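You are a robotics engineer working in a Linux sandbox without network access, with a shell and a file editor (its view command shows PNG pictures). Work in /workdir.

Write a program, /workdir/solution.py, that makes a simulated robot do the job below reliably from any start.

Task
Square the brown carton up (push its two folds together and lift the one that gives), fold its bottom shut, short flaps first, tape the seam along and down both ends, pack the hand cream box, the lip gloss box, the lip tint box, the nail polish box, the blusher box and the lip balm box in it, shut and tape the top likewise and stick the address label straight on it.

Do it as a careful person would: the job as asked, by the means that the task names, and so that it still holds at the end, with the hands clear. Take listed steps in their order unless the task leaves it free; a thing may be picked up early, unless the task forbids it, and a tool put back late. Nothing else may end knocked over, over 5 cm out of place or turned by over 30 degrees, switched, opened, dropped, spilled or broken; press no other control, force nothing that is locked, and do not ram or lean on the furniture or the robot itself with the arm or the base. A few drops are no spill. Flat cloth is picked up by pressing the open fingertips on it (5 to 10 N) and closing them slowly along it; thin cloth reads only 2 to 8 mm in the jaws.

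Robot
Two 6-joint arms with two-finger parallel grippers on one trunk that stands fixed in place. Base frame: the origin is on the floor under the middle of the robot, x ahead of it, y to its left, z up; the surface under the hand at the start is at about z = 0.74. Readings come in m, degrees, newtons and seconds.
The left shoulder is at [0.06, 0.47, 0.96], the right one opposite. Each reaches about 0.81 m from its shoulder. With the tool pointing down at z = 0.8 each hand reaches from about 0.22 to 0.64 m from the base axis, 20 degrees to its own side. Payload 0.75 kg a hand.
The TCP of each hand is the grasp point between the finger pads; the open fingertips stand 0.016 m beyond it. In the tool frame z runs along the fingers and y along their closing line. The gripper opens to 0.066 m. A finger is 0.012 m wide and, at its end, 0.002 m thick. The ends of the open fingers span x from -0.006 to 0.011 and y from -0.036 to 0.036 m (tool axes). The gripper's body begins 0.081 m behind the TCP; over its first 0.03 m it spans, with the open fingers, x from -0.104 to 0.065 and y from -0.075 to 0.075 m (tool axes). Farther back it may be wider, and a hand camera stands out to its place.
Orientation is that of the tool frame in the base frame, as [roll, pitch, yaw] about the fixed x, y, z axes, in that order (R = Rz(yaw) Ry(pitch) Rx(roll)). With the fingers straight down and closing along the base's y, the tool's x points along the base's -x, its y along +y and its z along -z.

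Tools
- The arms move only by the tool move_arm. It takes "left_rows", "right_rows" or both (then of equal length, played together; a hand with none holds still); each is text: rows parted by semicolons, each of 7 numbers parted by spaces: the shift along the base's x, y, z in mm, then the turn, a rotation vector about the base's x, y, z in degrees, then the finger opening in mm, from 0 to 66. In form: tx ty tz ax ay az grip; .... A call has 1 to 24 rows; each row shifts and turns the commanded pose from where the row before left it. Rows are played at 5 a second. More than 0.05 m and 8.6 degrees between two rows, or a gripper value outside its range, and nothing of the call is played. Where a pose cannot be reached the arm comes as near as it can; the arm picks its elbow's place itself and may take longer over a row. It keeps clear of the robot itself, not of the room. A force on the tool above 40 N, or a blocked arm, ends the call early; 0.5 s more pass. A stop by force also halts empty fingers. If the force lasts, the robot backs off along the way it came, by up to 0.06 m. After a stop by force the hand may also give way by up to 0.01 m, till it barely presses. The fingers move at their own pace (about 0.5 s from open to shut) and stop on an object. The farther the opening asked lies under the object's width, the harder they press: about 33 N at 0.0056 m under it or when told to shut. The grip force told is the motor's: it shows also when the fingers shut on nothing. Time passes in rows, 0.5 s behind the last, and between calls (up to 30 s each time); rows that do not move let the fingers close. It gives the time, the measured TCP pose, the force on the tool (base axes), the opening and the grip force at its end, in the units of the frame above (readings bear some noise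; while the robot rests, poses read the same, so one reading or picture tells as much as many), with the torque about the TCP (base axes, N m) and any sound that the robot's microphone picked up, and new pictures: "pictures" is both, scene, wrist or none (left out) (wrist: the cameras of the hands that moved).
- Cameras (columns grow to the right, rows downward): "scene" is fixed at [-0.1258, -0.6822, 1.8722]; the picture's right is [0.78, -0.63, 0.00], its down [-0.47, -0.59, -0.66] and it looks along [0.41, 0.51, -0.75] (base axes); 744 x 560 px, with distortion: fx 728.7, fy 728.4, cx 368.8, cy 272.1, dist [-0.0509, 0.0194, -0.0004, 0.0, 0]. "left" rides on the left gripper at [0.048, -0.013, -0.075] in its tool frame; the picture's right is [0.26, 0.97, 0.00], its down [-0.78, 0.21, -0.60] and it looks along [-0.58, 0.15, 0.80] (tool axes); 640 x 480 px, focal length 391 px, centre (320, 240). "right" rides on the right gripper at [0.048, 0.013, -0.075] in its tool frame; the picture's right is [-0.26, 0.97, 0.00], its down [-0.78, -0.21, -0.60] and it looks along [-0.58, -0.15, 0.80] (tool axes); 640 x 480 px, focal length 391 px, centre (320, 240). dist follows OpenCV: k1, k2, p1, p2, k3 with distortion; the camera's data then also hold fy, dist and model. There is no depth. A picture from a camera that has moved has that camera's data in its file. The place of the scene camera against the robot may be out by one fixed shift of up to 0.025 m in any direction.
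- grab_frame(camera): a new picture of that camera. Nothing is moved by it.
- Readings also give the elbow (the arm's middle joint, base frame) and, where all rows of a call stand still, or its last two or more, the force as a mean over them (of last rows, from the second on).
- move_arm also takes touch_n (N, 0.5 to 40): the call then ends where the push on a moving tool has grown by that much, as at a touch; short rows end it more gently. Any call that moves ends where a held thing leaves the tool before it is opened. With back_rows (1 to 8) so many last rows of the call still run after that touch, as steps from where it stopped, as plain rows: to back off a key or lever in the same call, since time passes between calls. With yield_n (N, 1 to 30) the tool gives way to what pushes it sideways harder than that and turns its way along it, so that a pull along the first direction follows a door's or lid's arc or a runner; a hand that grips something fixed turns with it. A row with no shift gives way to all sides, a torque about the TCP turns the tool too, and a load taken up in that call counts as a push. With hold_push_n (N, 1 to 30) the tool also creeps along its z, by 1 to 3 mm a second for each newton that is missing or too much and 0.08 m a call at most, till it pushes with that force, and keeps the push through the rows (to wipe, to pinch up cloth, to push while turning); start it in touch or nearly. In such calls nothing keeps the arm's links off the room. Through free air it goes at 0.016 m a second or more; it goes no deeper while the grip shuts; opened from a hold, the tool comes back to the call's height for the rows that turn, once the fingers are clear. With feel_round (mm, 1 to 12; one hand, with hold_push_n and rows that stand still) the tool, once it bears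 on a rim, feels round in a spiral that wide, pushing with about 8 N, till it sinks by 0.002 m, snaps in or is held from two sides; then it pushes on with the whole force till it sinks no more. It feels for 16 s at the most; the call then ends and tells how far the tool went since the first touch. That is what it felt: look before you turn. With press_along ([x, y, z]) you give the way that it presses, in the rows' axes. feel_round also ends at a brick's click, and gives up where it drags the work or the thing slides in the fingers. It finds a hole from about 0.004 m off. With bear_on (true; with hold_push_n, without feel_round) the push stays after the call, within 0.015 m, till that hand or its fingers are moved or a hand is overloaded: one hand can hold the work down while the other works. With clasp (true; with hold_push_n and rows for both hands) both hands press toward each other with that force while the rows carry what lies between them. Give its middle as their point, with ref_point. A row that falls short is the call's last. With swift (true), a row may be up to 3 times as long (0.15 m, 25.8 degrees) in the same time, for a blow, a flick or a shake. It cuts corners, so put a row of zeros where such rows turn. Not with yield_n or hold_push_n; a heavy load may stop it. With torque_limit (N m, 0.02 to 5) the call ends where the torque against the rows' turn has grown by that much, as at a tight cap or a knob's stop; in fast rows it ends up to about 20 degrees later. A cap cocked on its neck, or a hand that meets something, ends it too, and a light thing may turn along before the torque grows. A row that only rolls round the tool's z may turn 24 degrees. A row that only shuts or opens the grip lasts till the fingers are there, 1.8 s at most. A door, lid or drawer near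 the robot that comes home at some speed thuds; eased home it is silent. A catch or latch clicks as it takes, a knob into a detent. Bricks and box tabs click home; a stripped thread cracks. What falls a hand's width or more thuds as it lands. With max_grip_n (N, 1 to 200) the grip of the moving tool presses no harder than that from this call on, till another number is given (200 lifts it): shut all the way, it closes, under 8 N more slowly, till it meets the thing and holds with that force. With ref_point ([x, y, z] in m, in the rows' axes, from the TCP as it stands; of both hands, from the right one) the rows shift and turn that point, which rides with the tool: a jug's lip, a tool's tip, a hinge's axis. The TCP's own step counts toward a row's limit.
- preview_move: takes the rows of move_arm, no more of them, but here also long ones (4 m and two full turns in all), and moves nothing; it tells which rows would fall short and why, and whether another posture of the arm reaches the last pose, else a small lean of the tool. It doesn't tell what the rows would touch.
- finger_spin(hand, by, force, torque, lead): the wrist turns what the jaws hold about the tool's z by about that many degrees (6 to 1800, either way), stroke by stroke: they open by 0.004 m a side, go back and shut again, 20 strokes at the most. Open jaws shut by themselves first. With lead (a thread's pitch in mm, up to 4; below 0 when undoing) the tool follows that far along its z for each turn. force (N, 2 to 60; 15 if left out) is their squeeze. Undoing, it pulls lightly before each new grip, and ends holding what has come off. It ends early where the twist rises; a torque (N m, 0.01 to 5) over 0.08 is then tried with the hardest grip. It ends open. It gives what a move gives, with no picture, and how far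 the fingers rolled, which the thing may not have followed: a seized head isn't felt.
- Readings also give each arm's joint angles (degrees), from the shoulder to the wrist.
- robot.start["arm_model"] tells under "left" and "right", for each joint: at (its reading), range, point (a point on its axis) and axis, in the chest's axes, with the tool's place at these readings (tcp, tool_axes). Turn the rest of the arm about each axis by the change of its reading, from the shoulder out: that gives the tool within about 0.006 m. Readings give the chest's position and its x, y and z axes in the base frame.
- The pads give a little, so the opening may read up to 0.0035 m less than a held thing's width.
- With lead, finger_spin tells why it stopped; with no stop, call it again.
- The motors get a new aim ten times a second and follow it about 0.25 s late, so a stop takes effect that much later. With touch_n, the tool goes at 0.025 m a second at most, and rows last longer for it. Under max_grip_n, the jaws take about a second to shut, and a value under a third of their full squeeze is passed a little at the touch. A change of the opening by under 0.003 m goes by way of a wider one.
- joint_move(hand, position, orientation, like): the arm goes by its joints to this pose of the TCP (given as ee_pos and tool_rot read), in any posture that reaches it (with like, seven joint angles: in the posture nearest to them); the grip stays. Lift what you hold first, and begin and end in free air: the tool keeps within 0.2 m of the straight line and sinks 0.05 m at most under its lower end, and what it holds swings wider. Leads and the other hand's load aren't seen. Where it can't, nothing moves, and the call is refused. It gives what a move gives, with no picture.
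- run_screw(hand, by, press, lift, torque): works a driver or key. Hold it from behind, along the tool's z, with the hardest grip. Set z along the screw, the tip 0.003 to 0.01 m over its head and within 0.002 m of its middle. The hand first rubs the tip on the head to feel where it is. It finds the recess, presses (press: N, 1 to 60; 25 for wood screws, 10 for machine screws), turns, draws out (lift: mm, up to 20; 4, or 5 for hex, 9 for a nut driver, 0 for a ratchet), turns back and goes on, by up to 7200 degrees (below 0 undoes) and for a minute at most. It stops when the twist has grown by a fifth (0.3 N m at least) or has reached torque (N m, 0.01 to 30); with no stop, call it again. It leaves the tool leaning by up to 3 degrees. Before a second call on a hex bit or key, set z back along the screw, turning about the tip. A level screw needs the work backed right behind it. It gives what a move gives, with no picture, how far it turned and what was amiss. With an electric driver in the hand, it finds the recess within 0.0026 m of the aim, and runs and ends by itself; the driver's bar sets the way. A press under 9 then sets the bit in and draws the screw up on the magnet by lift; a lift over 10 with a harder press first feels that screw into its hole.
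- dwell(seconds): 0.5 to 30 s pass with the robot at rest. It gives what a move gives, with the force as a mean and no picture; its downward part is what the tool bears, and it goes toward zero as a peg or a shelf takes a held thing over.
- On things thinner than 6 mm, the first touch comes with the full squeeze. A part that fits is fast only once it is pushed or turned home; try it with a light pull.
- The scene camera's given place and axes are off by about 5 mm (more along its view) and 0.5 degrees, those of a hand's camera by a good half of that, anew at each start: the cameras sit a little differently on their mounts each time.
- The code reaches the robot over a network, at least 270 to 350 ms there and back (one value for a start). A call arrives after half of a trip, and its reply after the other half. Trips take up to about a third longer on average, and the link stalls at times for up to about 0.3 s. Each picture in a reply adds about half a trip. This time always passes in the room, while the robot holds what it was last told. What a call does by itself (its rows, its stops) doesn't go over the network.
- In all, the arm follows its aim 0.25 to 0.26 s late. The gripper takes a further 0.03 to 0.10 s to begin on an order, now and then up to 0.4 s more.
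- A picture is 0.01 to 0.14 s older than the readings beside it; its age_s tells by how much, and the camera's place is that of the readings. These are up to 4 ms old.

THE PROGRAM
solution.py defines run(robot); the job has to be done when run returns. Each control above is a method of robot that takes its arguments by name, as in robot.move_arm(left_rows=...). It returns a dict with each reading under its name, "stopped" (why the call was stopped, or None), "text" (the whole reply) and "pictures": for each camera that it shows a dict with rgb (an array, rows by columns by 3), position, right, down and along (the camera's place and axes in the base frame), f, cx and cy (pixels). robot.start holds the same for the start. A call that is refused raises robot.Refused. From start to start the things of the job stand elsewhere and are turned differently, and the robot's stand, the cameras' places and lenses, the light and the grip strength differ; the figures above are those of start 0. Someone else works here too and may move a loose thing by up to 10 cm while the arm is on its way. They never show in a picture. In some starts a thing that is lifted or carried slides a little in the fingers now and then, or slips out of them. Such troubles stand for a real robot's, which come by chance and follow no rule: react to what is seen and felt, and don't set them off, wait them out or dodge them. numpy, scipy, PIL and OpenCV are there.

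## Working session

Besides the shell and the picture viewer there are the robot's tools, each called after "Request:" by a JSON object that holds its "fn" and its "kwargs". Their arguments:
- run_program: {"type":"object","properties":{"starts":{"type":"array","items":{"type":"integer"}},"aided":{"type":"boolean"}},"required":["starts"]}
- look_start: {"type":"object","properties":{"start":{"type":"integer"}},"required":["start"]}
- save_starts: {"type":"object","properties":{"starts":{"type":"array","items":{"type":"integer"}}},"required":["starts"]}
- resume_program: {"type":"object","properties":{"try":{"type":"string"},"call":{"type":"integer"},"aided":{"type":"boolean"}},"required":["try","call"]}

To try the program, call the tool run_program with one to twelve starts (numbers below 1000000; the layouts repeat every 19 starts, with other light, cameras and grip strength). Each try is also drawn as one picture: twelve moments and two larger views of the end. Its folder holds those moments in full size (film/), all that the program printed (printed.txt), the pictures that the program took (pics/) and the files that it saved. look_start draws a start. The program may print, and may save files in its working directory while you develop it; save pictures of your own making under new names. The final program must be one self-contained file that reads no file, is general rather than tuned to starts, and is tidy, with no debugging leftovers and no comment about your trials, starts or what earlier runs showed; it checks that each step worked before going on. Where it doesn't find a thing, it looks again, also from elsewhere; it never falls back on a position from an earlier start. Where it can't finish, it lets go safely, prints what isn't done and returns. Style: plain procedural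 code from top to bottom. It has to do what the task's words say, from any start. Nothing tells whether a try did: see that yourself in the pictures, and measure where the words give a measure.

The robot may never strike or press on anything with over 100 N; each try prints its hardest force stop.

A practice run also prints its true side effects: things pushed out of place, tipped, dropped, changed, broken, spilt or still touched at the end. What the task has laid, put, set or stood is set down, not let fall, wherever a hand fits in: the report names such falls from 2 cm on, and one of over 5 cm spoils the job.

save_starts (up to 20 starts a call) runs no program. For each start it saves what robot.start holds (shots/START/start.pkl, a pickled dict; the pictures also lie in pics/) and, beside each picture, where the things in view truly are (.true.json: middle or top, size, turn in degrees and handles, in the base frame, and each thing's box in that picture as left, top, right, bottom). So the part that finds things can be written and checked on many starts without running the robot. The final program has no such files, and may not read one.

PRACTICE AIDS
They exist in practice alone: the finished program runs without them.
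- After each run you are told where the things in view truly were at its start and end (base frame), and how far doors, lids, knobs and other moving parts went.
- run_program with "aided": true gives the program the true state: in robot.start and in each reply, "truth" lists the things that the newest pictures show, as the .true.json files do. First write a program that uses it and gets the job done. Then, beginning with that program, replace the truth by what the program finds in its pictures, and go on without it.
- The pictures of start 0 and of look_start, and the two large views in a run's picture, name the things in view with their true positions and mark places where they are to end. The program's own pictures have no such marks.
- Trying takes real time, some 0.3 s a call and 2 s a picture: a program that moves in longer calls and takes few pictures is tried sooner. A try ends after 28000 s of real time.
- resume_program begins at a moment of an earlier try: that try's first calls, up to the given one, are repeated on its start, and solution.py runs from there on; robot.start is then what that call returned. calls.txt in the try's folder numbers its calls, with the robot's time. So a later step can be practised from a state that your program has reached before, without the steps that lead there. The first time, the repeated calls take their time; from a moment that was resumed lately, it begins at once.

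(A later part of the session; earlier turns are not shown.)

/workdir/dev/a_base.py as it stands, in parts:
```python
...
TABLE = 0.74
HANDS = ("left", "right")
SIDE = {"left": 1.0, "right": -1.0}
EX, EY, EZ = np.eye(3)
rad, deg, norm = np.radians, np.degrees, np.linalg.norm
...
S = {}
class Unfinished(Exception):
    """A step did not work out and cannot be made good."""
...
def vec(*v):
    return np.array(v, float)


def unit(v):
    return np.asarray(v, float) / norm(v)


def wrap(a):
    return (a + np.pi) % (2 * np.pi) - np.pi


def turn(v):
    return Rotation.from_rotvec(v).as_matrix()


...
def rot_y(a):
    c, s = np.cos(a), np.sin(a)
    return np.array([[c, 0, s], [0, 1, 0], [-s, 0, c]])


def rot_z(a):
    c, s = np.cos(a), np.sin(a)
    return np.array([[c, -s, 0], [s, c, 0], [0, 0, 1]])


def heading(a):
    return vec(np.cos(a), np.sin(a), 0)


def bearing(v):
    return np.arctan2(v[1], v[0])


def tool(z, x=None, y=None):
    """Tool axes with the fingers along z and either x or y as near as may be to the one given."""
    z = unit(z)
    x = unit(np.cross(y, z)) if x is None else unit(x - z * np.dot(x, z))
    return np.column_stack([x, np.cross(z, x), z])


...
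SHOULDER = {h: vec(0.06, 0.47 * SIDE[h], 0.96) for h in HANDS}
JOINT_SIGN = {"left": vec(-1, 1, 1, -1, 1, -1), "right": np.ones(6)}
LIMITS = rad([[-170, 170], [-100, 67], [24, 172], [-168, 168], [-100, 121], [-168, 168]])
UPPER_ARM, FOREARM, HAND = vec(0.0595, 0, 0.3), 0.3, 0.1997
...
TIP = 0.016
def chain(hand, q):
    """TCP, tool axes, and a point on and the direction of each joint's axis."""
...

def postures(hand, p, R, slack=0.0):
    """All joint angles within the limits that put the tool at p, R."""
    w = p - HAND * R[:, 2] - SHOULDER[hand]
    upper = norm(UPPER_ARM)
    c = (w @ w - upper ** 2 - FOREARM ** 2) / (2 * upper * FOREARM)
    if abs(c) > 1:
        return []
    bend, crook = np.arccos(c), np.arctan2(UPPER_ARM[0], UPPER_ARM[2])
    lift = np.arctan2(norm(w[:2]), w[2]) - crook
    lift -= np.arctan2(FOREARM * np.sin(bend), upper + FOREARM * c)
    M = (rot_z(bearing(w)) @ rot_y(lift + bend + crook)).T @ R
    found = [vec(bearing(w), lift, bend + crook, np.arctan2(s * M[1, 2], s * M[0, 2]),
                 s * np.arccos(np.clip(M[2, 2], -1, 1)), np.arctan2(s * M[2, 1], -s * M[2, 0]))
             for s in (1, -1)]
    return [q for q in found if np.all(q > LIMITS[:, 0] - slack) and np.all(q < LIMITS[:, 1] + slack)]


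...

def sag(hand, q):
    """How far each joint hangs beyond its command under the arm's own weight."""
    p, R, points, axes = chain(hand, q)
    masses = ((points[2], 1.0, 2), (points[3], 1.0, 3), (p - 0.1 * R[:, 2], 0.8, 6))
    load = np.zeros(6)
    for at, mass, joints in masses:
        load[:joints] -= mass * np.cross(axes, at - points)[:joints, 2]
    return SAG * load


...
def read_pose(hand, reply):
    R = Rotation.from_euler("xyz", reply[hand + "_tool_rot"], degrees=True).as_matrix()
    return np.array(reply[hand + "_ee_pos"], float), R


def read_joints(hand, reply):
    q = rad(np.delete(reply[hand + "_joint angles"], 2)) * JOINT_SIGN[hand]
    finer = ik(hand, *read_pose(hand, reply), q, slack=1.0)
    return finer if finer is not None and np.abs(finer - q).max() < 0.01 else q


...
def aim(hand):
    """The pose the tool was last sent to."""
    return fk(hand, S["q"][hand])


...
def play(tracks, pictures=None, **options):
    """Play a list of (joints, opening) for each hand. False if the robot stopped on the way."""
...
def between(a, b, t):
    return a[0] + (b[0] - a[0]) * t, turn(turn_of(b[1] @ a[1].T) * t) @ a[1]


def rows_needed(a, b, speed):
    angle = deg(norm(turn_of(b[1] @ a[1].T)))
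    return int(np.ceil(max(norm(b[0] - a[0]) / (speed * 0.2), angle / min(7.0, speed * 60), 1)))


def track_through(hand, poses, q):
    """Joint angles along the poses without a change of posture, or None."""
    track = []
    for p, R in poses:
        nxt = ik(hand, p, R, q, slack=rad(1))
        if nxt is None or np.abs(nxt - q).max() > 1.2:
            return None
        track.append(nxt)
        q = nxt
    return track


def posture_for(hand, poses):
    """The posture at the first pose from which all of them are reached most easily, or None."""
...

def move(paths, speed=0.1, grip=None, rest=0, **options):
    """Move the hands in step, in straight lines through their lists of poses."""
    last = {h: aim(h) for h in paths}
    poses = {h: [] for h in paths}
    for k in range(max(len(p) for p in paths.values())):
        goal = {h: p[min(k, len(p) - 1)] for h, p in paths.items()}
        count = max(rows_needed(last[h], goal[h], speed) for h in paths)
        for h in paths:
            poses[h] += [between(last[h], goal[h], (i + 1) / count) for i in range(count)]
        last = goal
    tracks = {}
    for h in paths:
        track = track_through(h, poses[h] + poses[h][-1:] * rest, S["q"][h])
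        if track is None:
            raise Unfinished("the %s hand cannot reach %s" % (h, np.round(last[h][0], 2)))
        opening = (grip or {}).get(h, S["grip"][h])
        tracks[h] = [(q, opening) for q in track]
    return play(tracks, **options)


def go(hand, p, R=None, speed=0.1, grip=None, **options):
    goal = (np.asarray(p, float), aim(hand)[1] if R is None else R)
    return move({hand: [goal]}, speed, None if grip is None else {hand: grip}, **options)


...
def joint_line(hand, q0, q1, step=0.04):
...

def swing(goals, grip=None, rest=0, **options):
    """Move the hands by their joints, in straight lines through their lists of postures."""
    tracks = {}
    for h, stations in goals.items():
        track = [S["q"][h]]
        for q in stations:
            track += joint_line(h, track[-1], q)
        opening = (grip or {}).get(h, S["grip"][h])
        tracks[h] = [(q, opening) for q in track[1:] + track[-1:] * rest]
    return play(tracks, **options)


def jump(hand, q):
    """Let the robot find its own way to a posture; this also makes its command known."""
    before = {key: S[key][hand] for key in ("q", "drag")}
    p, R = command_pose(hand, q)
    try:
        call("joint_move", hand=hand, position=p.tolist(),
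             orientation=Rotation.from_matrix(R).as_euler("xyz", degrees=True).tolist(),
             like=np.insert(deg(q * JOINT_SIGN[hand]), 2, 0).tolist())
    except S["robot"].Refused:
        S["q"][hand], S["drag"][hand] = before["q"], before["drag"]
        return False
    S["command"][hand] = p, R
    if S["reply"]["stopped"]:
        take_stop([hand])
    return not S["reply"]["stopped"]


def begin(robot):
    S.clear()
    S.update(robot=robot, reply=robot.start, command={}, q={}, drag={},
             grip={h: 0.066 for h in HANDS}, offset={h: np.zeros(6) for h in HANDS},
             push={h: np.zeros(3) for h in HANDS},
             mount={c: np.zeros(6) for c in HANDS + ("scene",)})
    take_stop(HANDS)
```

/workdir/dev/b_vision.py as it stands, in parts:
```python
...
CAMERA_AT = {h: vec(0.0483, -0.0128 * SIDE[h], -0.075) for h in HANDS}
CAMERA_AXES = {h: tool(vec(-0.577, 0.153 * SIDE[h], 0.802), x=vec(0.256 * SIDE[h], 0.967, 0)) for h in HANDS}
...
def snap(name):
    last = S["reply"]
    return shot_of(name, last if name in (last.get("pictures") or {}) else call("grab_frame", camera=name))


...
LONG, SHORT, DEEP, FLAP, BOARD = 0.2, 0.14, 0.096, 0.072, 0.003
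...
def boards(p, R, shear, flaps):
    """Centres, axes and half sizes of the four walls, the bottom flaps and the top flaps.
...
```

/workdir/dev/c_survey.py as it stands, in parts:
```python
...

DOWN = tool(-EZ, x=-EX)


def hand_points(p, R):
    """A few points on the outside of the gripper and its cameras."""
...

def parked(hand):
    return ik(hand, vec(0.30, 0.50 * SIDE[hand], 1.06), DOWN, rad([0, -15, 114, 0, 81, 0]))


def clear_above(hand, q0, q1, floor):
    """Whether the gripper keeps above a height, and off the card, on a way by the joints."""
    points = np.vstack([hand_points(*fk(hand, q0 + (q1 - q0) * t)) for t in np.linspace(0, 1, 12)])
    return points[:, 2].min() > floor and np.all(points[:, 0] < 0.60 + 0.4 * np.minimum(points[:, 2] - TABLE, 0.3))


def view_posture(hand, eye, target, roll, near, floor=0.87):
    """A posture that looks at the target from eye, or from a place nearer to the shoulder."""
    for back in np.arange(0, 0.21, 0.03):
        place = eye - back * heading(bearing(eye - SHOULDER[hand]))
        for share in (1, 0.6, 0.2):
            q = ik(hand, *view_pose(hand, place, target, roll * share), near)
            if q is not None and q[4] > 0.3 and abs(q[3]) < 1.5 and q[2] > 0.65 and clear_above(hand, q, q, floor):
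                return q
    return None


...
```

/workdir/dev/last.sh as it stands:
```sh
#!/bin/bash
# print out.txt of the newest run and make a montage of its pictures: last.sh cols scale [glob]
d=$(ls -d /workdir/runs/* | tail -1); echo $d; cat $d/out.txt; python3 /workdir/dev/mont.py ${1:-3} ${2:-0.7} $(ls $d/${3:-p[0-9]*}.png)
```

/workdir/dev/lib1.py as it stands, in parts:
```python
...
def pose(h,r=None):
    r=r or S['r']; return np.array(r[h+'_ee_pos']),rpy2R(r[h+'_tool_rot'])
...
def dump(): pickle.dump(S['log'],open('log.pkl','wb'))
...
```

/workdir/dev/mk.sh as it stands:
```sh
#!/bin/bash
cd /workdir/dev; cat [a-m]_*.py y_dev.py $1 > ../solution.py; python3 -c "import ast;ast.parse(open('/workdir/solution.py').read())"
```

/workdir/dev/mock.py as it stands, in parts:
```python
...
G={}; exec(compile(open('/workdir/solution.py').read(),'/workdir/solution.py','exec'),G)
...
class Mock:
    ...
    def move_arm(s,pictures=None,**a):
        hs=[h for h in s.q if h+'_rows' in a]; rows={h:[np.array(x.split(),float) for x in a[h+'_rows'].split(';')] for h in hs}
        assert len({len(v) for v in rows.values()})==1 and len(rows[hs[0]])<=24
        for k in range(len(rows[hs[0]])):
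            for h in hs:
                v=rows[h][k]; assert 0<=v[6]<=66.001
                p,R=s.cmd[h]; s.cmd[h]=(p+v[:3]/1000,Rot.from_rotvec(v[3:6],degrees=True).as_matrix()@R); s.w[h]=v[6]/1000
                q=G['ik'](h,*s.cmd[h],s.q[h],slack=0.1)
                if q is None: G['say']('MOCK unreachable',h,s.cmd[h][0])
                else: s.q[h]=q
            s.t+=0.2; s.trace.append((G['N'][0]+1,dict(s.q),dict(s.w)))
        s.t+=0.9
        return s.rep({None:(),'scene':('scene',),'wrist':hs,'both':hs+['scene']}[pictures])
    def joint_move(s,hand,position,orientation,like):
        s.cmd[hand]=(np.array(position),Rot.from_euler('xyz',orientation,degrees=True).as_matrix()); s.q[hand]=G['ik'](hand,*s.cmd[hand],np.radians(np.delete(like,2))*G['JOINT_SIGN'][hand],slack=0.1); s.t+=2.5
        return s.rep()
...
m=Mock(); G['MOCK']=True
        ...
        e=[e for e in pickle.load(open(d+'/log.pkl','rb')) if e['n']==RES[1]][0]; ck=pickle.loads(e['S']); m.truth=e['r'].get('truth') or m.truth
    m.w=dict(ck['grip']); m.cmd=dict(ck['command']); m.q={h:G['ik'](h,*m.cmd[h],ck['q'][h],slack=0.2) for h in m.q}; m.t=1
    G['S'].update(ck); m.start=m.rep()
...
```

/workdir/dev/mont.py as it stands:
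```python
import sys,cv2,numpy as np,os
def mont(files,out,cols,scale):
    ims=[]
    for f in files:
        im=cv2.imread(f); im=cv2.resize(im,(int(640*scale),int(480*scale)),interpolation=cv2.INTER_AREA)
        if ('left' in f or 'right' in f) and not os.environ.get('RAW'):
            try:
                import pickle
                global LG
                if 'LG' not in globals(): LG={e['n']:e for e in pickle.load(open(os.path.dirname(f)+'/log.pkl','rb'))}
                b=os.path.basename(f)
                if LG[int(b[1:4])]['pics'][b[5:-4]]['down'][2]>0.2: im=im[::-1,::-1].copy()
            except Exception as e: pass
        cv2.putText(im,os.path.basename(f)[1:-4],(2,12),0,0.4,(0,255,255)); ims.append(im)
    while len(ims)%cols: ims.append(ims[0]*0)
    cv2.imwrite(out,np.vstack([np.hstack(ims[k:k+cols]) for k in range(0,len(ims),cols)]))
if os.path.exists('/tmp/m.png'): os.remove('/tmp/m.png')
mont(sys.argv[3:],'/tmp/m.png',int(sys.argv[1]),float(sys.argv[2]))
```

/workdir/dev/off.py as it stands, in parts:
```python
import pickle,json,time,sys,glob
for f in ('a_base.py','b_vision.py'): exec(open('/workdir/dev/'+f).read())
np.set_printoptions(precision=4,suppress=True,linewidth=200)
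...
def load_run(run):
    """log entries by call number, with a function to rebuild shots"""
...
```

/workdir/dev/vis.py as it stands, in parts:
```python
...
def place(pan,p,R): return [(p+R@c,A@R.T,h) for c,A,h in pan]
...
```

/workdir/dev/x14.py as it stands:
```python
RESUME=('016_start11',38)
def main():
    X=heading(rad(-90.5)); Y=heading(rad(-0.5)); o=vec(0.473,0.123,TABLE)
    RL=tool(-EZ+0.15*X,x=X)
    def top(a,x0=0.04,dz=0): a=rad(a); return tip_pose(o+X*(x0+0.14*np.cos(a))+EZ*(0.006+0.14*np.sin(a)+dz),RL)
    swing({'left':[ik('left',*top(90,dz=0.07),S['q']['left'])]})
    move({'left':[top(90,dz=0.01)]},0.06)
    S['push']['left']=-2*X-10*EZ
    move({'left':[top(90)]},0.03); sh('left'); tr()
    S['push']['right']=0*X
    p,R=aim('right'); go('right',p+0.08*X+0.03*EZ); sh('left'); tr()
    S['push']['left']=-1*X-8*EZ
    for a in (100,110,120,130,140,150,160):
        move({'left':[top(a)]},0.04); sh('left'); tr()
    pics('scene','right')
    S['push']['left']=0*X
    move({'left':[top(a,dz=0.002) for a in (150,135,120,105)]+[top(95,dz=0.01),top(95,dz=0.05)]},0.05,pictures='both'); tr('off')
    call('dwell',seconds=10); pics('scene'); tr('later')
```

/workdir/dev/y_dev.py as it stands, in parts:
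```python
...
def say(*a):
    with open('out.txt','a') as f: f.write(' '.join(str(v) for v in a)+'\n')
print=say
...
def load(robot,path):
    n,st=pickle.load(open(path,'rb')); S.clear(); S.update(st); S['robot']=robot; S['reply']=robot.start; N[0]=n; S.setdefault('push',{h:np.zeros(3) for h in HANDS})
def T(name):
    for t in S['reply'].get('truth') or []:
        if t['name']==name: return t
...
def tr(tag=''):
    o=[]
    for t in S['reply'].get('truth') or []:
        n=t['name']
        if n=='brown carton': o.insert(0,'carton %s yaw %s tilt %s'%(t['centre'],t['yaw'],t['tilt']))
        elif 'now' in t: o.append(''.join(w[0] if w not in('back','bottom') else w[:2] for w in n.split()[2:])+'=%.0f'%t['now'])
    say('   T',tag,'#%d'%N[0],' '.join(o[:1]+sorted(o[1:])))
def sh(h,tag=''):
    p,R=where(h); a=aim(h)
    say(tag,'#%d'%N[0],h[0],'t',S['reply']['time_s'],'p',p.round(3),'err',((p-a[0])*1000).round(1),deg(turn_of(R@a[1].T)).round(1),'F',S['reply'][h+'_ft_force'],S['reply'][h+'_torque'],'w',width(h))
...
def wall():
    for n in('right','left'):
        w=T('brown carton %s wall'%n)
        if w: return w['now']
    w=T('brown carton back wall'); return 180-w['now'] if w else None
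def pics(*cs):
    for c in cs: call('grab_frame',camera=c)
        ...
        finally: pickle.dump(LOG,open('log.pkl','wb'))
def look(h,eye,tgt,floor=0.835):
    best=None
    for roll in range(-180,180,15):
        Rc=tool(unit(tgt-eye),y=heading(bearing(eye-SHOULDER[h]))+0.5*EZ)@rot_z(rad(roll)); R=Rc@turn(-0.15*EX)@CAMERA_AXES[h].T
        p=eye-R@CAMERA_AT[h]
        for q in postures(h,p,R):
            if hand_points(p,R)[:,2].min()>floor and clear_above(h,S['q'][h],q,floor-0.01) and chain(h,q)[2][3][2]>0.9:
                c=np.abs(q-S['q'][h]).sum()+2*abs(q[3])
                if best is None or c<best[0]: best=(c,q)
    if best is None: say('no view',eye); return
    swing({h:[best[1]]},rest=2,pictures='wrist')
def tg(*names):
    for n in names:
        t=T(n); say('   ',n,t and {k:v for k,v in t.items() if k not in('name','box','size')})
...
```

```bash
cd /workdir/dev
cat > d_handle.py <<'E'


# ---------------------------------------------------------------- moving the carton with both hands

OUTER = vec(LONG / 2 + BOARD, DEEP / 2, SHORT / 2 + BOARD)


def box_boards(box):
    """The twelve boards of a carton given by its middle, axes, shear and flap angles."""
    up = vec(np.cos(box["shear"]), 0, np.sin(box["shear"]))
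    return boards(box["at"] - box["R"] @ up * SHORT / 2, box["R"], box["shear"], box["flaps"])


def box_corners(box):
    centres, axes, halves = box_boards(box)
    signs = np.array([[a, b, c] for a in (-1, 1) for b in (-1, 1) for c in (-1, 1)])
    return (centres[:, None] + np.einsum("si,bi,bij->bsj", signs, halves, axes)).reshape(-1, 3)


def tip_pose(point, R, local=(0.003, 0, TIP)):
    """The tool pose that has a point of the fingertips at the given place."""
    return point - R @ np.array(local), R


def wall_touch(point, normal, lean, angle):
    """Fingertips on a wall, with the hand leaning from the wall's normal toward a direction along it."""
    z = -(normal * np.cos(angle) + lean * np.sin(angle))
    return tip_pose(point, tool(z, x=-lean), (-0.002, 0, TIP))


def carried(pose, before, after):
    """A pose that moves along with the carton."""
    R = after["R"] @ before["R"].T
    return after["at"] + R @ (pose[0] - before["at"]), R @ pose[1]


def shifted(pose, by):
    return pose[0] + by, pose[1]


def enter(paths, grip=None):
    """Swing the hands to the first poses of their paths, in postures from which the rest is reached."""
    goals = {h: posture_for(h, path) for h, path in paths.items()}
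    if any(q is None for q in goals.values()):
        raise Unfinished("a hand cannot reach its place")
    swing({h: [q] for h, q in goals.items()}, grip)


def clasp_along(box, stations, touches, normals, opening, force=5.0):
    """Clasp the carton between the fingertips of both hands and take it through some poses."""
    last = stations[-1]
    turned = last["R"] @ box["R"].T
    before = {h: [shifted(touches[h], 0.04 * normals[h] + 0.1 * EZ), shifted(touches[h], 0.025 * normals[h])]
              for h in HANDS}
    way = {h: [carried(touches[h], box, s) for s in stations] for h in HANDS}
    after = {h: [shifted(way[h][-1], turned @ normals[h] * 0.025),
                 shifted(way[h][-1], turned @ normals[h] * 0.04 + 0.08 * EZ)] for h in HANDS}
    enter({h: before[h] + way[h] + after[h] for h in HANDS}, {h: opening for h in HANDS})
    move({h: before[h][1:] for h in HANDS}, 0.1)
    move({h: [touches[h]] for h in HANDS}, 0.04)
    tracks = {h: [] for h in HANDS}
    for k, station in enumerate([box] + stations):
        S["push"] = {h: -force * station["R"] @ box["R"].T @ normals[h] for h in HANDS}
        move({h: [carried(touches[h], box, station)] for h in HANDS}, 0.1, rest=0 if k else 2)
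        sh('left'); sh('right'); tr()
    S["push"] = {h: np.zeros(3) for h in HANDS}
    move(after, 0.05)


def tumble(box, axis, place, rise):
    """Turn the carton a quarter over, far side down, about an axis of it that points to the left."""
    toward = np.cross(EZ, axis)
    lean = toward * np.cos(rad(35)) + EZ * np.sin(rad(35))
    half = np.abs(axis @ box["R"]) @ OUTER
    normals = {h: axis * SIDE[h] for h in HANDS}
    touches = {h: wall_touch(box["at"] + normals[h] * half + rise, normals[h], lean, rad(40)) for h in HANDS}
    stations = []
    for share, gap in ((0, 0.02), (0.25, 0.02), (0.5, 0.02), (0.75, 0.02), (1, 0.02), (1, 0.0)):
        R = rot_z(share * wrap(np.pi / 2 - bearing(axis))) @ turn(axis * share * np.pi / 2) @ box["R"]
        station = dict(box, R=R, at=box["at"] + share * (place - box["at"]))
        station["at"] = station["at"] + EZ * (TABLE + gap - box_corners(station)[:, 2].min())
        stations.append(station)
    clasp_along(box, stations, touches, normals, 0.05)
    return stations[-1]
E
cat >> y_dev.py <<'E'
NAMES=['front','right','back','left']
def truth_box(off=(0.005,0.003,0)):
    """carton state from the truth of the newest pictures"""
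    old=S.get('tbox') or dict(shear=np.pi/2,flaps=np.zeros(8))
    fl=old['flaps'].copy(); w=wall(); shear=rad(w) if w else old['shear']
    items=[(0,T('brown carton'))]+[(k,T('brown carton %s wall'%NAMES[k])) for k in (1,2,3)]
    for e,end in enumerate(('bottom','top')):
        for k in range(4):
            t=T('brown carton %s %s flap'%(NAMES[k],end)); items.append((4+4*e+k,t))
            if t: fl[4*e+k]=rad(t['now'])
    b=dict(at=np.zeros(3),R=np.eye(3),shear=shear,flaps=fl); C,A,H=box_boards(b)
    P=[];Q=[]
    for k,t in items:
        if t:
            P.append(C[k]); Q.append(t['centre'])
            if k>=4: P.append(C[k]-A[k,1]*FLAP/2); Q.append(t['pivot'])
    P=np.array(P);Q=np.array(Q); R=Rotation.align_vectors(Q-Q.mean(0),P-P.mean(0))[0].as_matrix()
    b['R']=R; b['at']=Q.mean(0)-R@P.mean(0)+off; S['tbox']=b
    say('   box',b['at'].round(3),'X',R[:,0].round(2),'Y',R[:,1].round(2),'shear %.0f'%deg(shear),'flaps',deg(fl).round(),'rms %.1f'%(1000*np.sqrt(((P@R.T+b['at']-off-Q)**2).sum(1).mean())))
    return b
def level(b):
    """snap the pose to rest on the table"""
    R=b['R']; k=np.abs(R[2]).argmax(); v=R[:,k]*np.sign(R[2,k]); a=np.cross(v,EZ)
    return dict(b,R=turn(a)@R)
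E
cat > x15.py <<'E'
RESUME=('023_start11',54)
def main():
    b=level(truth_box())
    swing({h:[parked(h)] for h in HANDS})
    e=tumble(b,-b['R'][:,0],vec(0.42,0.0,0.86),0.02*EZ)
    pics('scene','left'); truth_box(); say(e['at'])
E
sed -i '/^def tip_pose/,+1d' y_dev.py; ./mk.sh x15.py; python3 mock.py | tail -12 | cut -c1-150
```

```text
   box [0.477 0.125 0.814] X [-0.05 -1.    0.  ] Y [ 1.   -0.05 -0.  ] shear 92 flaps [ 0. -0.  0.  0.  0.  0.  0.  0.] rms 0.6
   box [0.477 0.125 0.814] X [-0.05 -1.    0.  ] Y [ 1.   -0.05 -0.  ] shear 92 flaps [ 0. -0.  0.  0.  0.  0.  0.  0.] rms 0.6
[0.42 0.   0.86]
CKPT end call 69 t 30.3
```

Request:
{"fn": "resume_program", "kwargs": {"try": "023_start11", "call": 54, "aided": true}}

```text
start 11: the program ran to its end; ended at 141 s after 2 calls; force stops 2, the hardest at 48 N; side effects: none; picture: runs/024_start11/film.png
truly, at the start (base frame, m): brown carton middle [0.466, 0.104, 0.742], turned -91.0 degrees; hand cream box middle [0.587, 0.385, 0.762], turned -92.0 degrees; brown carton inside top [0.424, 0.105, 0.813], turned -91.0 degrees; lip gloss box middle [0.589, 0.46, 0.758], turned -92.0 degrees; lip tint box middle [0.445, 0.313, 0.759], turned -92.0 degrees; nail polish box middle [0.585, 0.31, 0.762], turned -92.0 degrees; blusher box middle [0.447, 0.388, 0.757], turned -92.0 degrees; lip balm box middle [0.449, 0.463, 0.758], turned -92.0 degrees; address label middle [0.441, -0.398, 0.82], turned -84.0 degrees; brown carton back bottom flap middle [0.379, -0.034, 0.751], turned to 0.0 degrees (shut 90.0, open 0.0); brown carton front bottom flap middle [0.382, 0.106, 0.742], turned to 0.0 degrees (shut 90.0, open 0.0); brown carton right bottom flap middle [0.382, -0.064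, 0.744], turned to -0.0 degrees (shut 90.0, open 0.0); brown carton left bottom flap middle [0.387, 0.136, 0.748], turned to 0.0 degrees (shut 90.0, open 0.0); brown carton back wall middle [0.463, -0.036, 0.751], turned to 178.0 degrees (shut 90.0, open 0.0); brown carton right wall middle [0.462, -0.067, 0.744], turned to 2.0 degrees (shut 90.0, open 0.0); brown carton left wall middle [0.467, 0.134, 0.748], turned to 2.0 degrees (shut 90.0, open 0.0)
truly, at the end (base frame, m): hand cream box middle [0.587, 0.385, 0.762], turned -92.0 degrees; lip gloss box middle [0.589, 0.46, 0.758], turned -92.0 degrees; lip tint box middle [0.445, 0.313, 0.759], turned -92.0 degrees; blusher box middle [0.447, 0.388, 0.757], turned -92.0 degrees; lip balm box middle [0.449, 0.463, 0.758], turned -92.0 degrees; address label middle [0.441, -0.398, 0.82], turned -84.0 degrees; brown carton right wall middle [0.467, 0.021, 0.814], turned to 91.7 degrees (shut 90.0, open 0.0); brown carton right top flap middle [0.547, 0.017, 0.814], turned to 0.0 degrees (shut 90.0, open 0.0); brown carton right bottom flap middle [0.387, 0.024, 0.814], turned to -0.0 degrees (shut 90.0, open 0.0); brown carton back wall middle [0.472, 0.125, 0.885], turned to 88.3 degrees (shut 90.0, open 0.0); red tape gun middle [0.462, -0.255, 0.774], turned 6.0 degrees; brown carton back top flap middle [0.555, 0.121, 0.885], turned to 0.0 degrees (shut 90.0, open 0.0); brown carton back bottom flap middle [0.388, 0.128, 0.885], turned to 0.0 degrees (shut 90.0, open 0.0); white goods tray middle [0.517, 0.386, 0.746], turned -92.0 degrees; brown carton left top flap middle [0.556, 0.221, 0.814], turned to 0.0 degrees (shut 90.0, open 0.0); brown carton front top flap middle [0.555, 0.116, 0.742], turned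 to 0.5 degrees (shut 90.0, open 0.0)
truly, parts that move: brown carton back bottom flap turns from 90 (shut) to 0 (open) degrees: 0 at the start, 0 to 0 on the way, 0 at the end; brown carton front bottom flap turns from 90 (shut) to 0 (open) degrees: 0 at the start, 0 to 0.4 on the way, 0.4 at the end; brown carton right bottom flap turns from 90 (shut) to 0 (open) degrees: -0 at the start, -0 to -0 on the way, -0 at the end; brown carton left bottom flap turns from 90 (shut) to 0 (open) degrees: 0 at the start, 0 to 0 on the way, 0 at the end; brown carton back wall turns from 90 (shut) to 0 (open) degrees: 178 at the start, 45 to 178 on the way, 88.3 at the end; brown carton right wall turns from 90 (shut) to 0 (open) degrees: 2 at the start, 2 to 135 on the way, 91.7 at the end; brown carton left wall turns from 90 (shut) to 0 (open) degrees: 2 at the start, 2 to 135 on the way, 91.7 at the end; brown carton left top flap turns from 90 (shut) to 0 (open) degrees: 0 at the start, 0 to 0 on the way, 0 at the end
```

```bash
cd /workdir/dev; ./last.sh 2 0.8 | cut -c1-130
```

```text
/workdir/runs/024_start11
   box [0.477 0.125 0.814] X [-0.04 -1.    0.  ] Y [ 1.   -0.04 -0.  ] shear 92 flaps [ 0. -0.  0.  0.  0.  0.  0.  0.] rms 0.6
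[56] left hand out of reach, approached as far as the arm can: row 18 (row 18: the arm can't take that pose from this posture; sho
Traceback (most recent call last):
  File "solution.py", line 839, in run
    main()
    ~~~~^^
  File "solution.py", line 893, in main
    e=tumble(b,-b['R'][:,0],vec(0.42,0.0,0.86),0.02*EZ)
  File "solution.py", line 783, in tumble
    clasp_along(box, stations, touches, normals, 0.05)
    ~~~~~~~~~~~^^^^^^^^^^^^^^^^^^^^^^^^^^^^^^^^^^^^^^^
  File "solution.py", line 759, in clasp_along
    move({h: before[h][1:] for h in HANDS}, 0.1)
    ~~~~^^^^^^^^^^^^^^^^^^^^^^^^^^^^^^^^^^^^^^^^
  File "solution.py", line 257, in move
    raise Unfinished("the %s hand cannot reach %s" % (h, np.round(last[h][0], 2)))
<run_path>.Unfinished: the left hand cannot reach [0.48 0.27 0.84]

CKPT end call 56 t 140.6ls: cannot access '/workdir/runs/024_start11/p[0-9]*.png': No such file or directory
Traceback (most recent call last):
  File "/workdir/dev/mont.py", line 18, in <module>
    mont(sys.argv[3:],'/tmp/m.png',int(sys.argv[1]),float(sys.argv[2]))
    ~~~~^^^^^^^^^^^^^^^^^^^^^^^^^^^^^^^^^^^^^^^^^^^^^^^^^^^^^^^^^^^^^^^
  File "/workdir/dev/mont.py", line 16, in mont
    cv2.imwrite(out,np.vstack([np.hstack(ims[k:k+cols]) for k in range(0,len(ims),cols)]))
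                    ~~~~~~~~~^^^^^^^^^^^^^^^^^^^^^^^^^^^^^^^^^^^^^^^^^^^^^^^^^^^^^^^^^^^^
ValueError: need at least one array to concatenate
```

View /tmp/m.png

```text
The path /tmp/m.png does not exist. Please provide a valid path.
```

```bash
cd /workdir/dev; python3 - <<'E'
exec(open('off.py').read())
L,shot=load_run('024')
print(L[56]['r']['text'][:900]); print(deg(L[56]['q']['left']),deg(L[56]['q']['right']))
tr=pickle.load(open('/tmp/mock/trace.pkl','rb'))
for n,q,w in tr[::4]:
    if n>=56: print(n,deg(q['left']).round(),deg(q['right']).round())
E
```

```text
time_s: 140.6
left_ee_pos: [0.5503, 0.4605, 1.0019]
left_tool_rot: [126.1, 22.5, 103.9]
left_ft_force: [-3.0, -0.1, 2.5]
left_torque: [0.02, -0.02, -0.02]
left_width: 0.0501
left_grip_force: 0.1
left_joint angles: [0.9, 0.5, 0.0, 119.2, 11.5, 3.3, -74.8]
left_elbow: [0.1202, 0.4668, 1.2587]
left hand out of reach, approached as far as the arm can: row 18 (row 18: the arm can't take that pose from this posture; short by 0.015 m and 5.0 degrees)
right_ee_pos: [0.4917, -0.093, 0.9349]
right_tool_rot: [-124.2, 26.3, -63.2]
right_ft_force: [-6.1, -5.8, 2.7]
right_torque: [-0.29, 0.13, -0.03]
right_width: 0.0502
right_grip_force: 0.0
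right_joint angles: [40.1, 21.0, 0.0, 106.6, -22.3, -7.8, -38.8]
right_elbow: [0.1858, -0.3642, 1.2204]
left joints allow a turn about the tool's z of: [110.0, -280.0]
right joints allow a turn about the tool's z of: [220.0, -140.0]
chest position: [-0.0, 0.0001, 
[ -4.4807   9.9559 125.5103  69.9454 -38.8781  17.9841] [ 45.051   25.3133 104.7992 -22.3504 -19.6647 -43.5595]
56 [  6. -18. 114.   5.  74.  10.] [  1. -15. 110.  -5.  76. -12.]
56 [  5. -13. 116.  16.  53.  12.] [ 12.  -6. 109. -10.  54. -19.]
56 [  3.  -8. 118.  28.  31.  14.] [ 22.   4. 107. -14.  32. -26.]
56 [  1.  -2. 120.  40.  10.  16.] [ 32.  13. 106. -18.  10. -34.]
56 [ -1.   3. 123.  51. -12.  18.] [ 43.  23. 105. -23. -12. -41.]
56 [ -3.   8. 125.  63. -33.  19.] [ 46.  25. 104. -24. -18. -43.]
58 [ -5.  15. 127.  69. -50.  25.] [ 46.  27. 104. -21. -20. -46.]
58 [ -7.  27. 126.  58. -54.  39.] [ 47.  37. 102. -14. -27. -52.]
59 [-11.  30. 125.  53. -53.  43.] [ 49.  42.  98. -11. -26. -55.]
60 [-14.  30. 125.  52. -53.  43.] [ 51.  42.  96. -10. -26. -55.]
62 [-17.  19. 119.  76. -41.   1.] [ 46.  31.  97. -62. -14.   6.]
63 [-20.  20. 107. 105. -46. -49.] [  39.   27.   92. -114.  -30.   71.]
64 [-22.  27.  93. 116. -60. -80.] [  32.   31.   86. -122.  -51.   92.]
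65 [-24.  38.  82. 115. -72. -99.] [  27.   39.   80. -121.  -69.  103.]
67 [ -22.   41.   81.  114.  -75. -100.] [  23.   41.   81. -120.  -73.  103.]
67 [ -20.   38.   83.  116.  -77. -100.] [  21.   38.   83. -122.  -75.  103.]
67 [ -19.   34.   82.  117.  -79. -103.] [  20.   34.   82. -123.  -78.  106.]
```

```bash
cd /workdir/dev; cp a_base.py old_a_base.txt; python3 - <<'E'
s=open('a_base.py').read()
a=s.index('def postures('); b=s.index('def sag(')
s=s[:a]+'''def solve(hand, p, R, branch=1):
    """Joint angles that put the tool at p, R, whatever their limits, or None beyond the reach."""
    w = p - HAND * R[:, 2] - SHOULDER[hand]
    upper = norm(UPPER_ARM)
    c = (w @ w - upper ** 2 - FOREARM ** 2) / (2 * upper * FOREARM)
    if abs(c) > 1:
        return None
    bend, crook = np.arccos(c), np.arctan2(UPPER_ARM[0], UPPER_ARM[2])
    lift = np.arctan2(norm(w[:2]), w[2]) - crook
    lift -= np.arctan2(FOREARM * np.sin(bend), upper + FOREARM * c)
    M = (rot_z(bearing(w)) @ rot_y(lift + bend + crook)).T @ R
    return vec(bearing(w), lift, bend + crook, np.arctan2(branch * M[1, 2], branch * M[0, 2]),
               branch * np.arccos(np.clip(M[2, 2], -1, 1)), np.arctan2(branch * M[2, 1], -branch * M[2, 0]))


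def room_in_joints(q):
    """How far the joints are from their limits, the stretched elbow and the straight wrist."""
    return -1.0 if q is None else min((q - LIMITS[:, 0]).min(), (LIMITS[:, 1] - q).min())


def ik(hand, p, R, slack=0.0):
    q = solve(hand, p, R)
    return q if room_in_joints(q) > -slack else None


'''+s[b:]
s=s.replace("LIMITS = rad([[-170, 170], [-100, 67], [24, 172], [-168, 168], [-100, 121], [-168, 168]])","LIMITS = rad([[-120, 120], [-80, 64], [30, 165], [-164, 164], [10, 116], [-164, 164]])")
s=s.replace('''    finer = ik(hand, *read_pose(hand, reply), q, slack=1.0)''','''    finer = solve(hand, *read_pose(hand, reply), 1 if q[4] > 0 else -1)''')
a=s.index('def track_through('); b=s.index('def move(')
s=s[:a]+'''def track_through(hand, poses, slack=0.0):
    """Joint angles along the poses, or None if they do not follow each other within the limits."""
    track = []
    for p, R in poses:
        q = ik(hand, p, R, slack)
        if q is None or (track and np.abs(q - track[-1]).max() > 1.0):
            return None
        track.append(q)
    return track


'''+s[b:]
s=s.replace('''track_through(h, poses[h] + poses[h][-1:] * rest, S["q"][h])
        if track is None:''','''track_through(h, [aim(h)] + poses[h] + poses[h][-1:] * rest, rad(5))
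        if track is None:''').replace("for q in track]\n    return play(tracks, **options)\n\n\ndef go(","for q in track[1:]]\n    return play(tracks, **options)\n\n\ndef go(")
s=s.replace('''             mount={c:''','''             things={}, held={h: np.zeros((0, 4)) for h in HANDS},
             mount={c:''')
open('a_base.py','w').write(s)
s=open('c_survey.py').read()
s=s.replace('''ik(hand, vec(0.30, 0.50 * SIDE[hand], 1.06), DOWN, rad([0, -15, 114, 0, 81, 0]))''','''ik(hand, vec(0.30, 0.50 * SIDE[hand], 1.06), DOWN)''').replace("roll * share), near)","roll * share))")
open('c_survey.py','w').write(s)
s=open('mock.py').read()
s=s.replace("q=G['ik'](h,*s.cmd[h],s.q[h],slack=0.1)","q=G['ik'](h,*s.cmd[h],slack=0.15)").replace("G['ik'](hand,*s.cmd[hand],np.radians(np.delete(like,2))*G['JOINT_SIGN'][hand],slack=0.1)","G['solve'](hand,*s.cmd[hand])").replace("G['ik'](h,*m.cmd[h],ck['q'][h],slack=0.2)","G['solve'](h,*m.cmd[h])")
open('mock.py','w').write(s)
s=open('y_dev.py').read()
a=s.index('def look('); b=s.index('def tg(')
s=s[:a]+s[b:]
s=s.replace("        main()\n","        S.setdefault('things',{}); S.setdefault('held',{h:np.zeros((0,4)) for h in HANDS})\n        main()\n")
s+='''
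def truth_things():
    for t in json.load(open('/workdir/dev/things11.json')):
        S['things'][t['name']]=block(vec(*t['centre'])+(0.005,0.003,0),rad(t['yaw']),np.array(t['size'])/2)
'''
open('y_dev.py','w').write(s)
exec(open('off.py').read())
L,shot=load_run('018'); th={}
for run in ('018','024'):
    L,_=load_run(run)
    for e in L.values():
        for t in e['r'].get('truth') or []:
            if 'carton' not in t['name'] and 'centre' in t and 'size' in t: th[t['name']]=t
json.dump(list(th.values()),open('things11.json','w')); print([(t['name'],t['centre'],t['size']) for t in th.values()][6:])
E
cat > bb_plan.py <<'E'
E
rm bb_plan.py; mv c_survey.py e_survey.py; mv d_handle.py g_handle.py
cat > c_plan.py <<'E'


# ---------------------------------------------------------------- keeping clear

# Balls (x, y, z, radius) that cover a finger, and the rest of the hand, in tool axes.
FINGER_BALLS = np.array([[3, 2, 11, 6], [2, 5, -4, 10], [0, 9, -24, 16], [0, 11, -50, 24]]) / 1000
HAND_BALLS = np.array([[0, y, -88, 23] for y in (-58, -29, 0, 29, 58)]
                      + [[55, 0, -83, 21], [30, 0, -92, 20], [-97, 0, -115, 30], [-60, 0, -112, 24],
                         [-8, 0, -125, 34], [-8, 0, -162, 34], [0, 0, -200, 36]]) / 1000
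DOWN = tool(-EZ, x=-EX)


def block(centre, yaw, half):
    """An upright box, in the form that boards() gives."""
    return np.array([centre], float), rot_z(yaw).T[None], np.array([half], float)


def joined(boxes):
    return tuple(np.concatenate(part) for part in zip(*boxes))


FURNITURE = joined([block((0.5, 0, TABLE - 0.5), 0, (1, 2, 0.5)), block((-0.3, 0, 0.33), 0, (0.5, 2, 0.5)),
                    (np.array([[0.80, 0, 0.85]]), rot_y(rad(20)).T[None], np.array([[0.12, 0.45, 0.25]]))])


def balls_of(hand, q, opening=None, fingers=True):
    """Balls that cover the arm, the hand and what it holds."""
    p, R, points, _ = chain(hand, q)
    gap = vec(0, (S["grip"][hand] if opening is None else opening) / 2, 0, 0)
    local = [HAND_BALLS]
    if fingers:
        local += [FINGER_BALLS + gap, (FINGER_BALLS + gap) * (1, -1, 1, 1), S["held"][hand]]
    local = np.vstack(local)
    forearm = np.linspace(points[3], points[2], 7)[1:]
    return np.vstack([np.column_stack([p + local[:, :3] @ R.T, local[:, 3]]),
                      np.column_stack([forearm, np.full(6, 0.036)])])


def surroundings(leave_out=()):
    """Boxes for the furniture and for all things whose place is known."""
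    things = dict(S["things"], **({"carton": box_boards(S["box"])} if "box" in S else {}))
    return joined([FURNITURE] + [boxes for name, boxes in things.items() if name not in leave_out])


def gap_to_boxes(balls, boxes):
    centres, axes, halves = boxes
    beyond = np.abs((balls[None, :, :3] - centres[:, None]) @ axes.transpose(0, 2, 1)) - halves[:, None]
    return (norm(np.maximum(beyond, 0), axis=2) + np.minimum(beyond.max(2), 0) - balls[:, 3]).min()


def gap_between(a, b):
    return (norm(a[:, None, :3] - b[None, :, :3], axis=2) - a[:, 3:] - b[:, 3]).min()


def other_hand(hand):
    return HANDS[hand == "left"]


def finer(poses, step=0.03):
    """The poses, with more between them."""
    result = poses[:1]
    for a, b in zip(poses, poses[1:]):
        count = rows_needed(a, b, step * 5)
        result += [between(a, b, (k + 1) / count) for k in range(count)]
    return result


def merit(paths, opening=None, leave_out=()):
    """How much room the joints and the hands' bodies have along paths; below 0 they won't do."""
    boxes, worst, swept = surroundings(leave_out), np.inf, {}
    for h, path in paths.items():
        track = track_through(h, finer(path))
        if track is None:
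            return -1.0
        worst = min(worst, 0.1 * min(room_in_joints(q) for q in track),
                    *(gap_to_boxes(balls_of(h, q, fingers=False), boxes) for q in track))
        swept[h] = [balls_of(h, ik(h, *pose), opening) for pose in path]
    if len(paths) == 2:
        worst = min(worst, *(gap_between(a, b) for a, b in zip(swept["left"], swept["right"])))
    return worst


def best_of(candidates, enough=0.02, **options):
    """Of several sets of paths, the first with enough room, or else the one with the most."""
    best = (0.0, None)
    for paths in candidates:
        best = max(best, (merit(paths, **options), paths), key=lambda item: item[0])
        if best[0] >= enough:
            break
    if best[1] is None:
        raise Unfinished("the hands have no room for their next move")
    return best[1]


def way_to(hand, goal, beside, opening, margin=0.02):
    """Postures to go through to reach a goal, clear of the things and of the other arm's balls."""
    boxes, start = surroundings(), S["q"][hand]

    def gap(q):
        balls = balls_of(hand, q, opening)
        return min(gap_to_boxes(balls, boxes), gap_between(balls, beside))

    def length(a, b):
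        return np.abs((b - a) * (0.6, 0.5, 0.4, 0.2, 0.22, 0.13)).sum()

    def free(a, b):
        for t in np.linspace(0, 1, int(length(a, b) / 0.025) + 3)[1:-1]:
            q = a + (b - a) * t
            if gap(q) < min(margin, *(g - 0.002 + 0.1 * length(q, end) for end, g in ends)):
                return False
        return True

    ends = [(start, gap(start)), (goal, gap(goal))]
    if free(start, goal):
        return [goal]
    random = np.random.default_rng(0)
    spread = vec(0.3, 0.25, 0.25, 0.3, 0.3, 0.3)
    tucked = rad([0, -25, -5, 0, 0, 0])
    for spread in (0.3 * spread, 0.7 * spread, 1.5 * spread):
        near = [[np.clip(end + tucked * random.uniform(0, 1.5) + spread * random.normal(size=6), *LIMITS.T)
                 for _ in range(25)] for end in (start, goal, (start + goal) / 2)]
        ways = [[q] for q in sum(near, [])] + [[a, b] for a, b in zip(near[0], near[1])]
        ways.sort(key=lambda way: sum(map(length, [start] + way, way + [goal])))
        for way in ways:
            if all(gap(q) > margin for q in way) and all(map(free, [start] + way, way + [goal])):
                return way + [goal]
    return None


def travel(goals, grip=None, **options):
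    """Take one hand or both to postures through free air."""
    grip = {h: (grip or {}).get(h, S["grip"][h]) for h in goals}
    wide = {h: max(S["grip"][h], grip.get(h, 0)) for h in HANDS}
    for order in (list(goals), list(goals)[::-1]):
        at, ways = dict(S["q"]), {}
        for h in order:
            o = other_hand(h)
            ways[h], at[h] = way_to(h, goals[h], balls_of(o, at[o], wide[o]), wide[h]), goals[h]
        if all(way is not None for way in ways.values()):
            break
    else:
        raise Unfinished("there is no free way for the hands")
    together = [ways]
    if len(ways) == 2:
        tracks = [joint_track(h, ways[h]) for h in HANDS]
        if any(gap_between(*(balls_of(h, t[min(k, len(t) - 1)], wide[h]) for h, t in zip(HANDS, tracks))) < 0.015
               for k in range(max(map(len, tracks)))):
            together = [{h: ways[h]} for h in order]
    for part in together:
        if not swing(part, grip, **options):
            raise Unfinished("a hand was stopped on its way")


def enter(paths, grip=None, **options):
    """Take the hands to the first poses of their paths."""
    travel({h: ik(h, *path[0]) for h, path in paths.items()}, grip, **options)


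def parked(hand):
    return ik(hand, vec(0.30, 0.50 * SIDE[hand], 1.06), DOWN)


def park(*hands):
    travel({h: parked(h) for h in hands})


def look(hand, eye, target):
    """A picture of the target by a hand's camera, from as near to eye as the arm has room."""
    boxes, o = surroundings(), other_hand(hand)
    beside = balls_of(o, S["q"][o])
    for back in (0, 0.03, 0.06, 0.1, 0.15):
        place = eye + back * unit(SHOULDER[hand] + 0.15 * EZ - eye)
        options = []
        for roll in rad(np.arange(0, 360, 20)):
            axes = tool(target - place, y=heading(bearing(place - SHOULDER[hand])) + 0.5 * EZ) @ rot_z(roll)
            R = axes @ turn(-0.15 * EX) @ CAMERA_AXES[hand].T
            q = ik(hand, place - R @ CAMERA_AT[hand], R)
            if q is not None:
                balls = balls_of(hand, q, 0.066)
                if min(gap_to_boxes(balls, boxes), gap_between(balls, beside)) > 0.025:
                    options.append((np.abs(q - S["q"][hand]).sum() + abs(q[3]), q))
        if options:
            travel({hand: min(options, key=lambda item: item[0])[1]}, {hand: 0.066}, rest=2, pictures="wrist")
            return snap(hand)
    return None
E
python3 - <<'E'
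s=open('/workdir/dev/a_base.py').read()
a=s.index('def swing('); b=s.index('def jump(')
s=s[:a]+'''def joint_track(hand, stations):
    track = [S["q"][hand]]
    for q in stations:
        track += joint_line(hand, track[-1], q)
    return track[1:]


def swing(goals, grip=None, rest=0, **options):
    """Move the hands by their joints, in straight lines through their lists of postures."""
    tracks = {h: joint_track(h, stations) + stations[-1:] * rest for h, stations in goals.items()}
    return play({h: [(q, (grip or {}).get(h, S["grip"][h])) for q in t] for h, t in tracks.items()}, **options)


'''+s[b:]
open('/workdir/dev/a_base.py','w').write(s)
s=open('/workdir/dev/e_survey.py').read()
s=s.replace("DOWN = tool(-EZ, x=-EX)\n\n\n","")
a=s.index('def parked('); b=s.index('def clear_above(')
open('/workdir/dev/e_survey.py','w').write(s[:a]+s[b:])
s=open('/workdir/dev/g_handle.py').read()
a=s.index('def enter(')
s=s[:a]+'''def clasp_paths(box, stations, touches, normals):
    """Each hand's way to the carton, along with it, and off it again."""
    paths = {}
    for h in HANDS:
        way = [shifted(touches[h], 0.03 * normals[h] + 0.02 * EZ), touches[h]]
        way += [carried(touches[h], box, s) for s in stations]
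        paths[h] = way + [carried(shifted(touches[h], 0.03 * normals[h]), box, stations[-1])]
    return paths


def clasp_along(box, stations, paths, normals, opening, force=5.0):
    """Clasp the carton between the fingertips of both hands and take it through some poses."""
    enter(paths, {h: opening for h in HANDS})
    move({h: paths[h][1:2] for h in HANDS}, 0.05)
    for k, station in enumerate([box] + stations):
        S["push"] = {h: -force * station["R"] @ box["R"].T @ normals[h] for h in HANDS}
        move({h: [paths[h][k + 1]] for h in HANDS}, 0.1, rest=0 if k else 2)
        sh('left'); sh('right'); truth_box()
    S["push"] = {h: np.zeros(3) for h in HANDS}
    move({h: paths[h][-1:] for h in HANDS}, 0.05)
    S["box"] = stations[-1]


def tumble(axis, place, rise):
    """Turn the carton a quarter over, far side down, about an axis of it that points to the left."""
    box = S["box"]
    half = np.abs(axis @ box["R"]) @ OUTER
    normals = {h: axis * SIDE[h] for h in HANDS}
    stations = []
    for share, gap in ((0, 0.02), (0.25, 0.02), (0.5, 0.02), (0.75, 0.02), (1, 0.02), (1, 0.0)):
        R = rot_z(share * wrap(np.pi / 2 - bearing(axis))) @ turn(axis * share * np.pi / 2) @ box["R"]
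        station = dict(box, R=R, at=box["at"] + share * (place - box["at"]))
        station["at"] = station["at"] + EZ * (TABLE + gap - box_corners(station)[:, 2].min())
        stations.append(station)
    paths = {}
    for h in HANDS:
        point = box["at"] + normals[h] * half + rise
        leans = [np.cross(EZ, axis) * np.cos(a) + EZ * np.sin(a) for a in rad([40, 50, 30, 60, 20, 70])]
        touches = [wall_touch(point, normals[h], lean, rad(a)) for a in (40, 34, 28) for lean in leans]
        paths.update(best_of(({h: clasp_paths(box, stations, dict.fromkeys(HANDS, t), normals)[h]} for t in touches),
                             leave_out=("carton",)))
    clasp_along(box, stations, paths, normals, 0.05)
'''
open('/workdir/dev/g_handle.py','w').write(s)
E
cat > x15.py <<'E'
RESUME=('023_start11',54)
def main():
    truth_things(); S['box']=b=level(truth_box())
    tumble(-b['R'][:,0],vec(0.42,0.0,0.86),0.02*EZ)
    pics('scene','left'); truth_box(); say(S['box']['at'])
E
sed -i 's/for f in (.a_base.py.,.b_vision.py.)/for f in sorted(glob.glob("\/workdir\/dev\/[a-m]_*.py"))/; s/exec(open(.\/workdir\/dev\/.+f)/exec(open(f)/' off.py
./mk.sh x15.py; time python3 mock.py | tail -12 | cut -c1-150; python3 - <<'E'
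import pickle,numpy as np
tr=pickle.load(open('/tmp/mock/trace.pkl','rb'))
for n,q,w in tr[::6]: print(n,np.degrees(q['left']).round(),np.degrees(q['right']).round())
E
```

```text
[('address label', [0.441, -0.398, 0.82], [0.076, 0.114, 0.0]), ('red tape gun', [0.462, -0.255, 0.774], [0.307, 0.125, 0.058]), ('label feeder', [0.466, -0.396, 0.782], [0.12, 0.118, 0.075]), ('white tool tray', [0.478, -0.324, 0.746], [0.28, 0.36, 0.013]), ('white goods tray', [0.517, 0.386, 0.746], [0.23, 0.3, 0.013])]
   box [0.477 0.125 0.814] X [-0.05 -1.    0.  ] Y [ 1.   -0.05 -0.  ] shear 92 flaps [ 0. -0.  0.  0.  0.  0.  0.  0.] rms 0.6
   box [0.477 0.125 0.814] X [-0.05 -1.    0.  ] Y [ 1.   -0.05 -0.  ] shear 92 flaps [ 0. -0.  0.  0.  0.  0.  0.  0.] rms 0.6
   box [0.477 0.125 0.814] X [-0.05 -1.    0.  ] Y [ 1.   -0.05 -0.  ] shear 92 flaps [ 0. -0.  0.  0.  0.  0.  0.  0.] rms 0.6
   box [0.477 0.125 0.814] X [-0.05 -1.    0.  ] Y [ 1.   -0.05 -0.  ] shear 92 flaps [ 0. -0.  0.  0.  0.  0.  0.  0.] rms 0.6
   box [0.477 0.125 0.814] X [-0.05 -1.    0.  ] Y [ 1.   -0.05 -0.  ] shear 92 flaps [ 0. -0.  0.  0.  0.  0.  0.  0.] rms 0.6
   box [0.477 0.125 0.814] X [-0.05 -1.    0.  ] Y [ 1.   -0.05 -0.  ] shear 92 flaps [ 0. -0.  0.  0.  0.  0.  0.  0.] rms 0.6
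   box [0.477 0.125 0.814] X [-0.05 -1.    0.  ] Y [ 1.   -0.05 -0.  ] shear 92 flaps [ 0. -0.  0.  0.  0.  0.  0.  0.] rms 0.6
   box [0.477 0.125 0.814] X [-0.05 -1.    0.  ] Y [ 1.   -0.05 -0.  ] shear 92 flaps [ 0. -0.  0.  0.  0.  0.  0.  0.] rms 0.6
   box [0.477 0.125 0.814] X [-0.05 -1.    0.  ] Y [ 1.   -0.05 -0.  ] shear 92 flaps [ 0. -0.  0.  0.  0.  0.  0.  0.] rms 0.6
[0.42 0.   0.86]
CKPT end call 67 t 24.5

55 [ -38.   36.   54.  -13.   83. -118.] [32. 31. 84. 51. 51. 86.]
55 [-32.  31.  64. -26.  78. -69.] [32. 33. 88. 64. 43. 32.]
55 [-26.  26.  74. -39.  73. -20.] [ 32.  35.  93.  76.  34. -22.]
55 [-20.  21.  84. -51.  68.  29.] [ 35.  35.  94.  86.  30. -69.]
56 [-15.  16.  95. -64.  63.  78.] [  39.   35.   95.   95.   25. -116.]
56 [ -9.  11. 105. -77.  58. 128.] [  42.   35.   96.  103.   22. -155.]
56 [ -4.  24. 111. -82.  58. 156.] [  42.   35.   96.  103.   22. -155.]
58 [-10.  32. 109. -87.  55. 160.] [  47.   40.   89.  104.   20. -154.]
60 [-13.  27. 101. -73.  62. 127.] [  41.   34.   85.   64.   34. -104.]
62 [-17.  36.  83. -68.  80.  85.] [ 32.  38.  73.  57.  68. -74.]
63 [-21.  51.  71. -77.  92.  58.] [ 25.  50.  66.  64.  92. -57.]
65 [-18.  53.  72. -77.  95.  58.] [ 20.  52.  69.  64.  96. -59.]
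real	0m1.547s
user	0m1.525s
sys	0m0.088s
```

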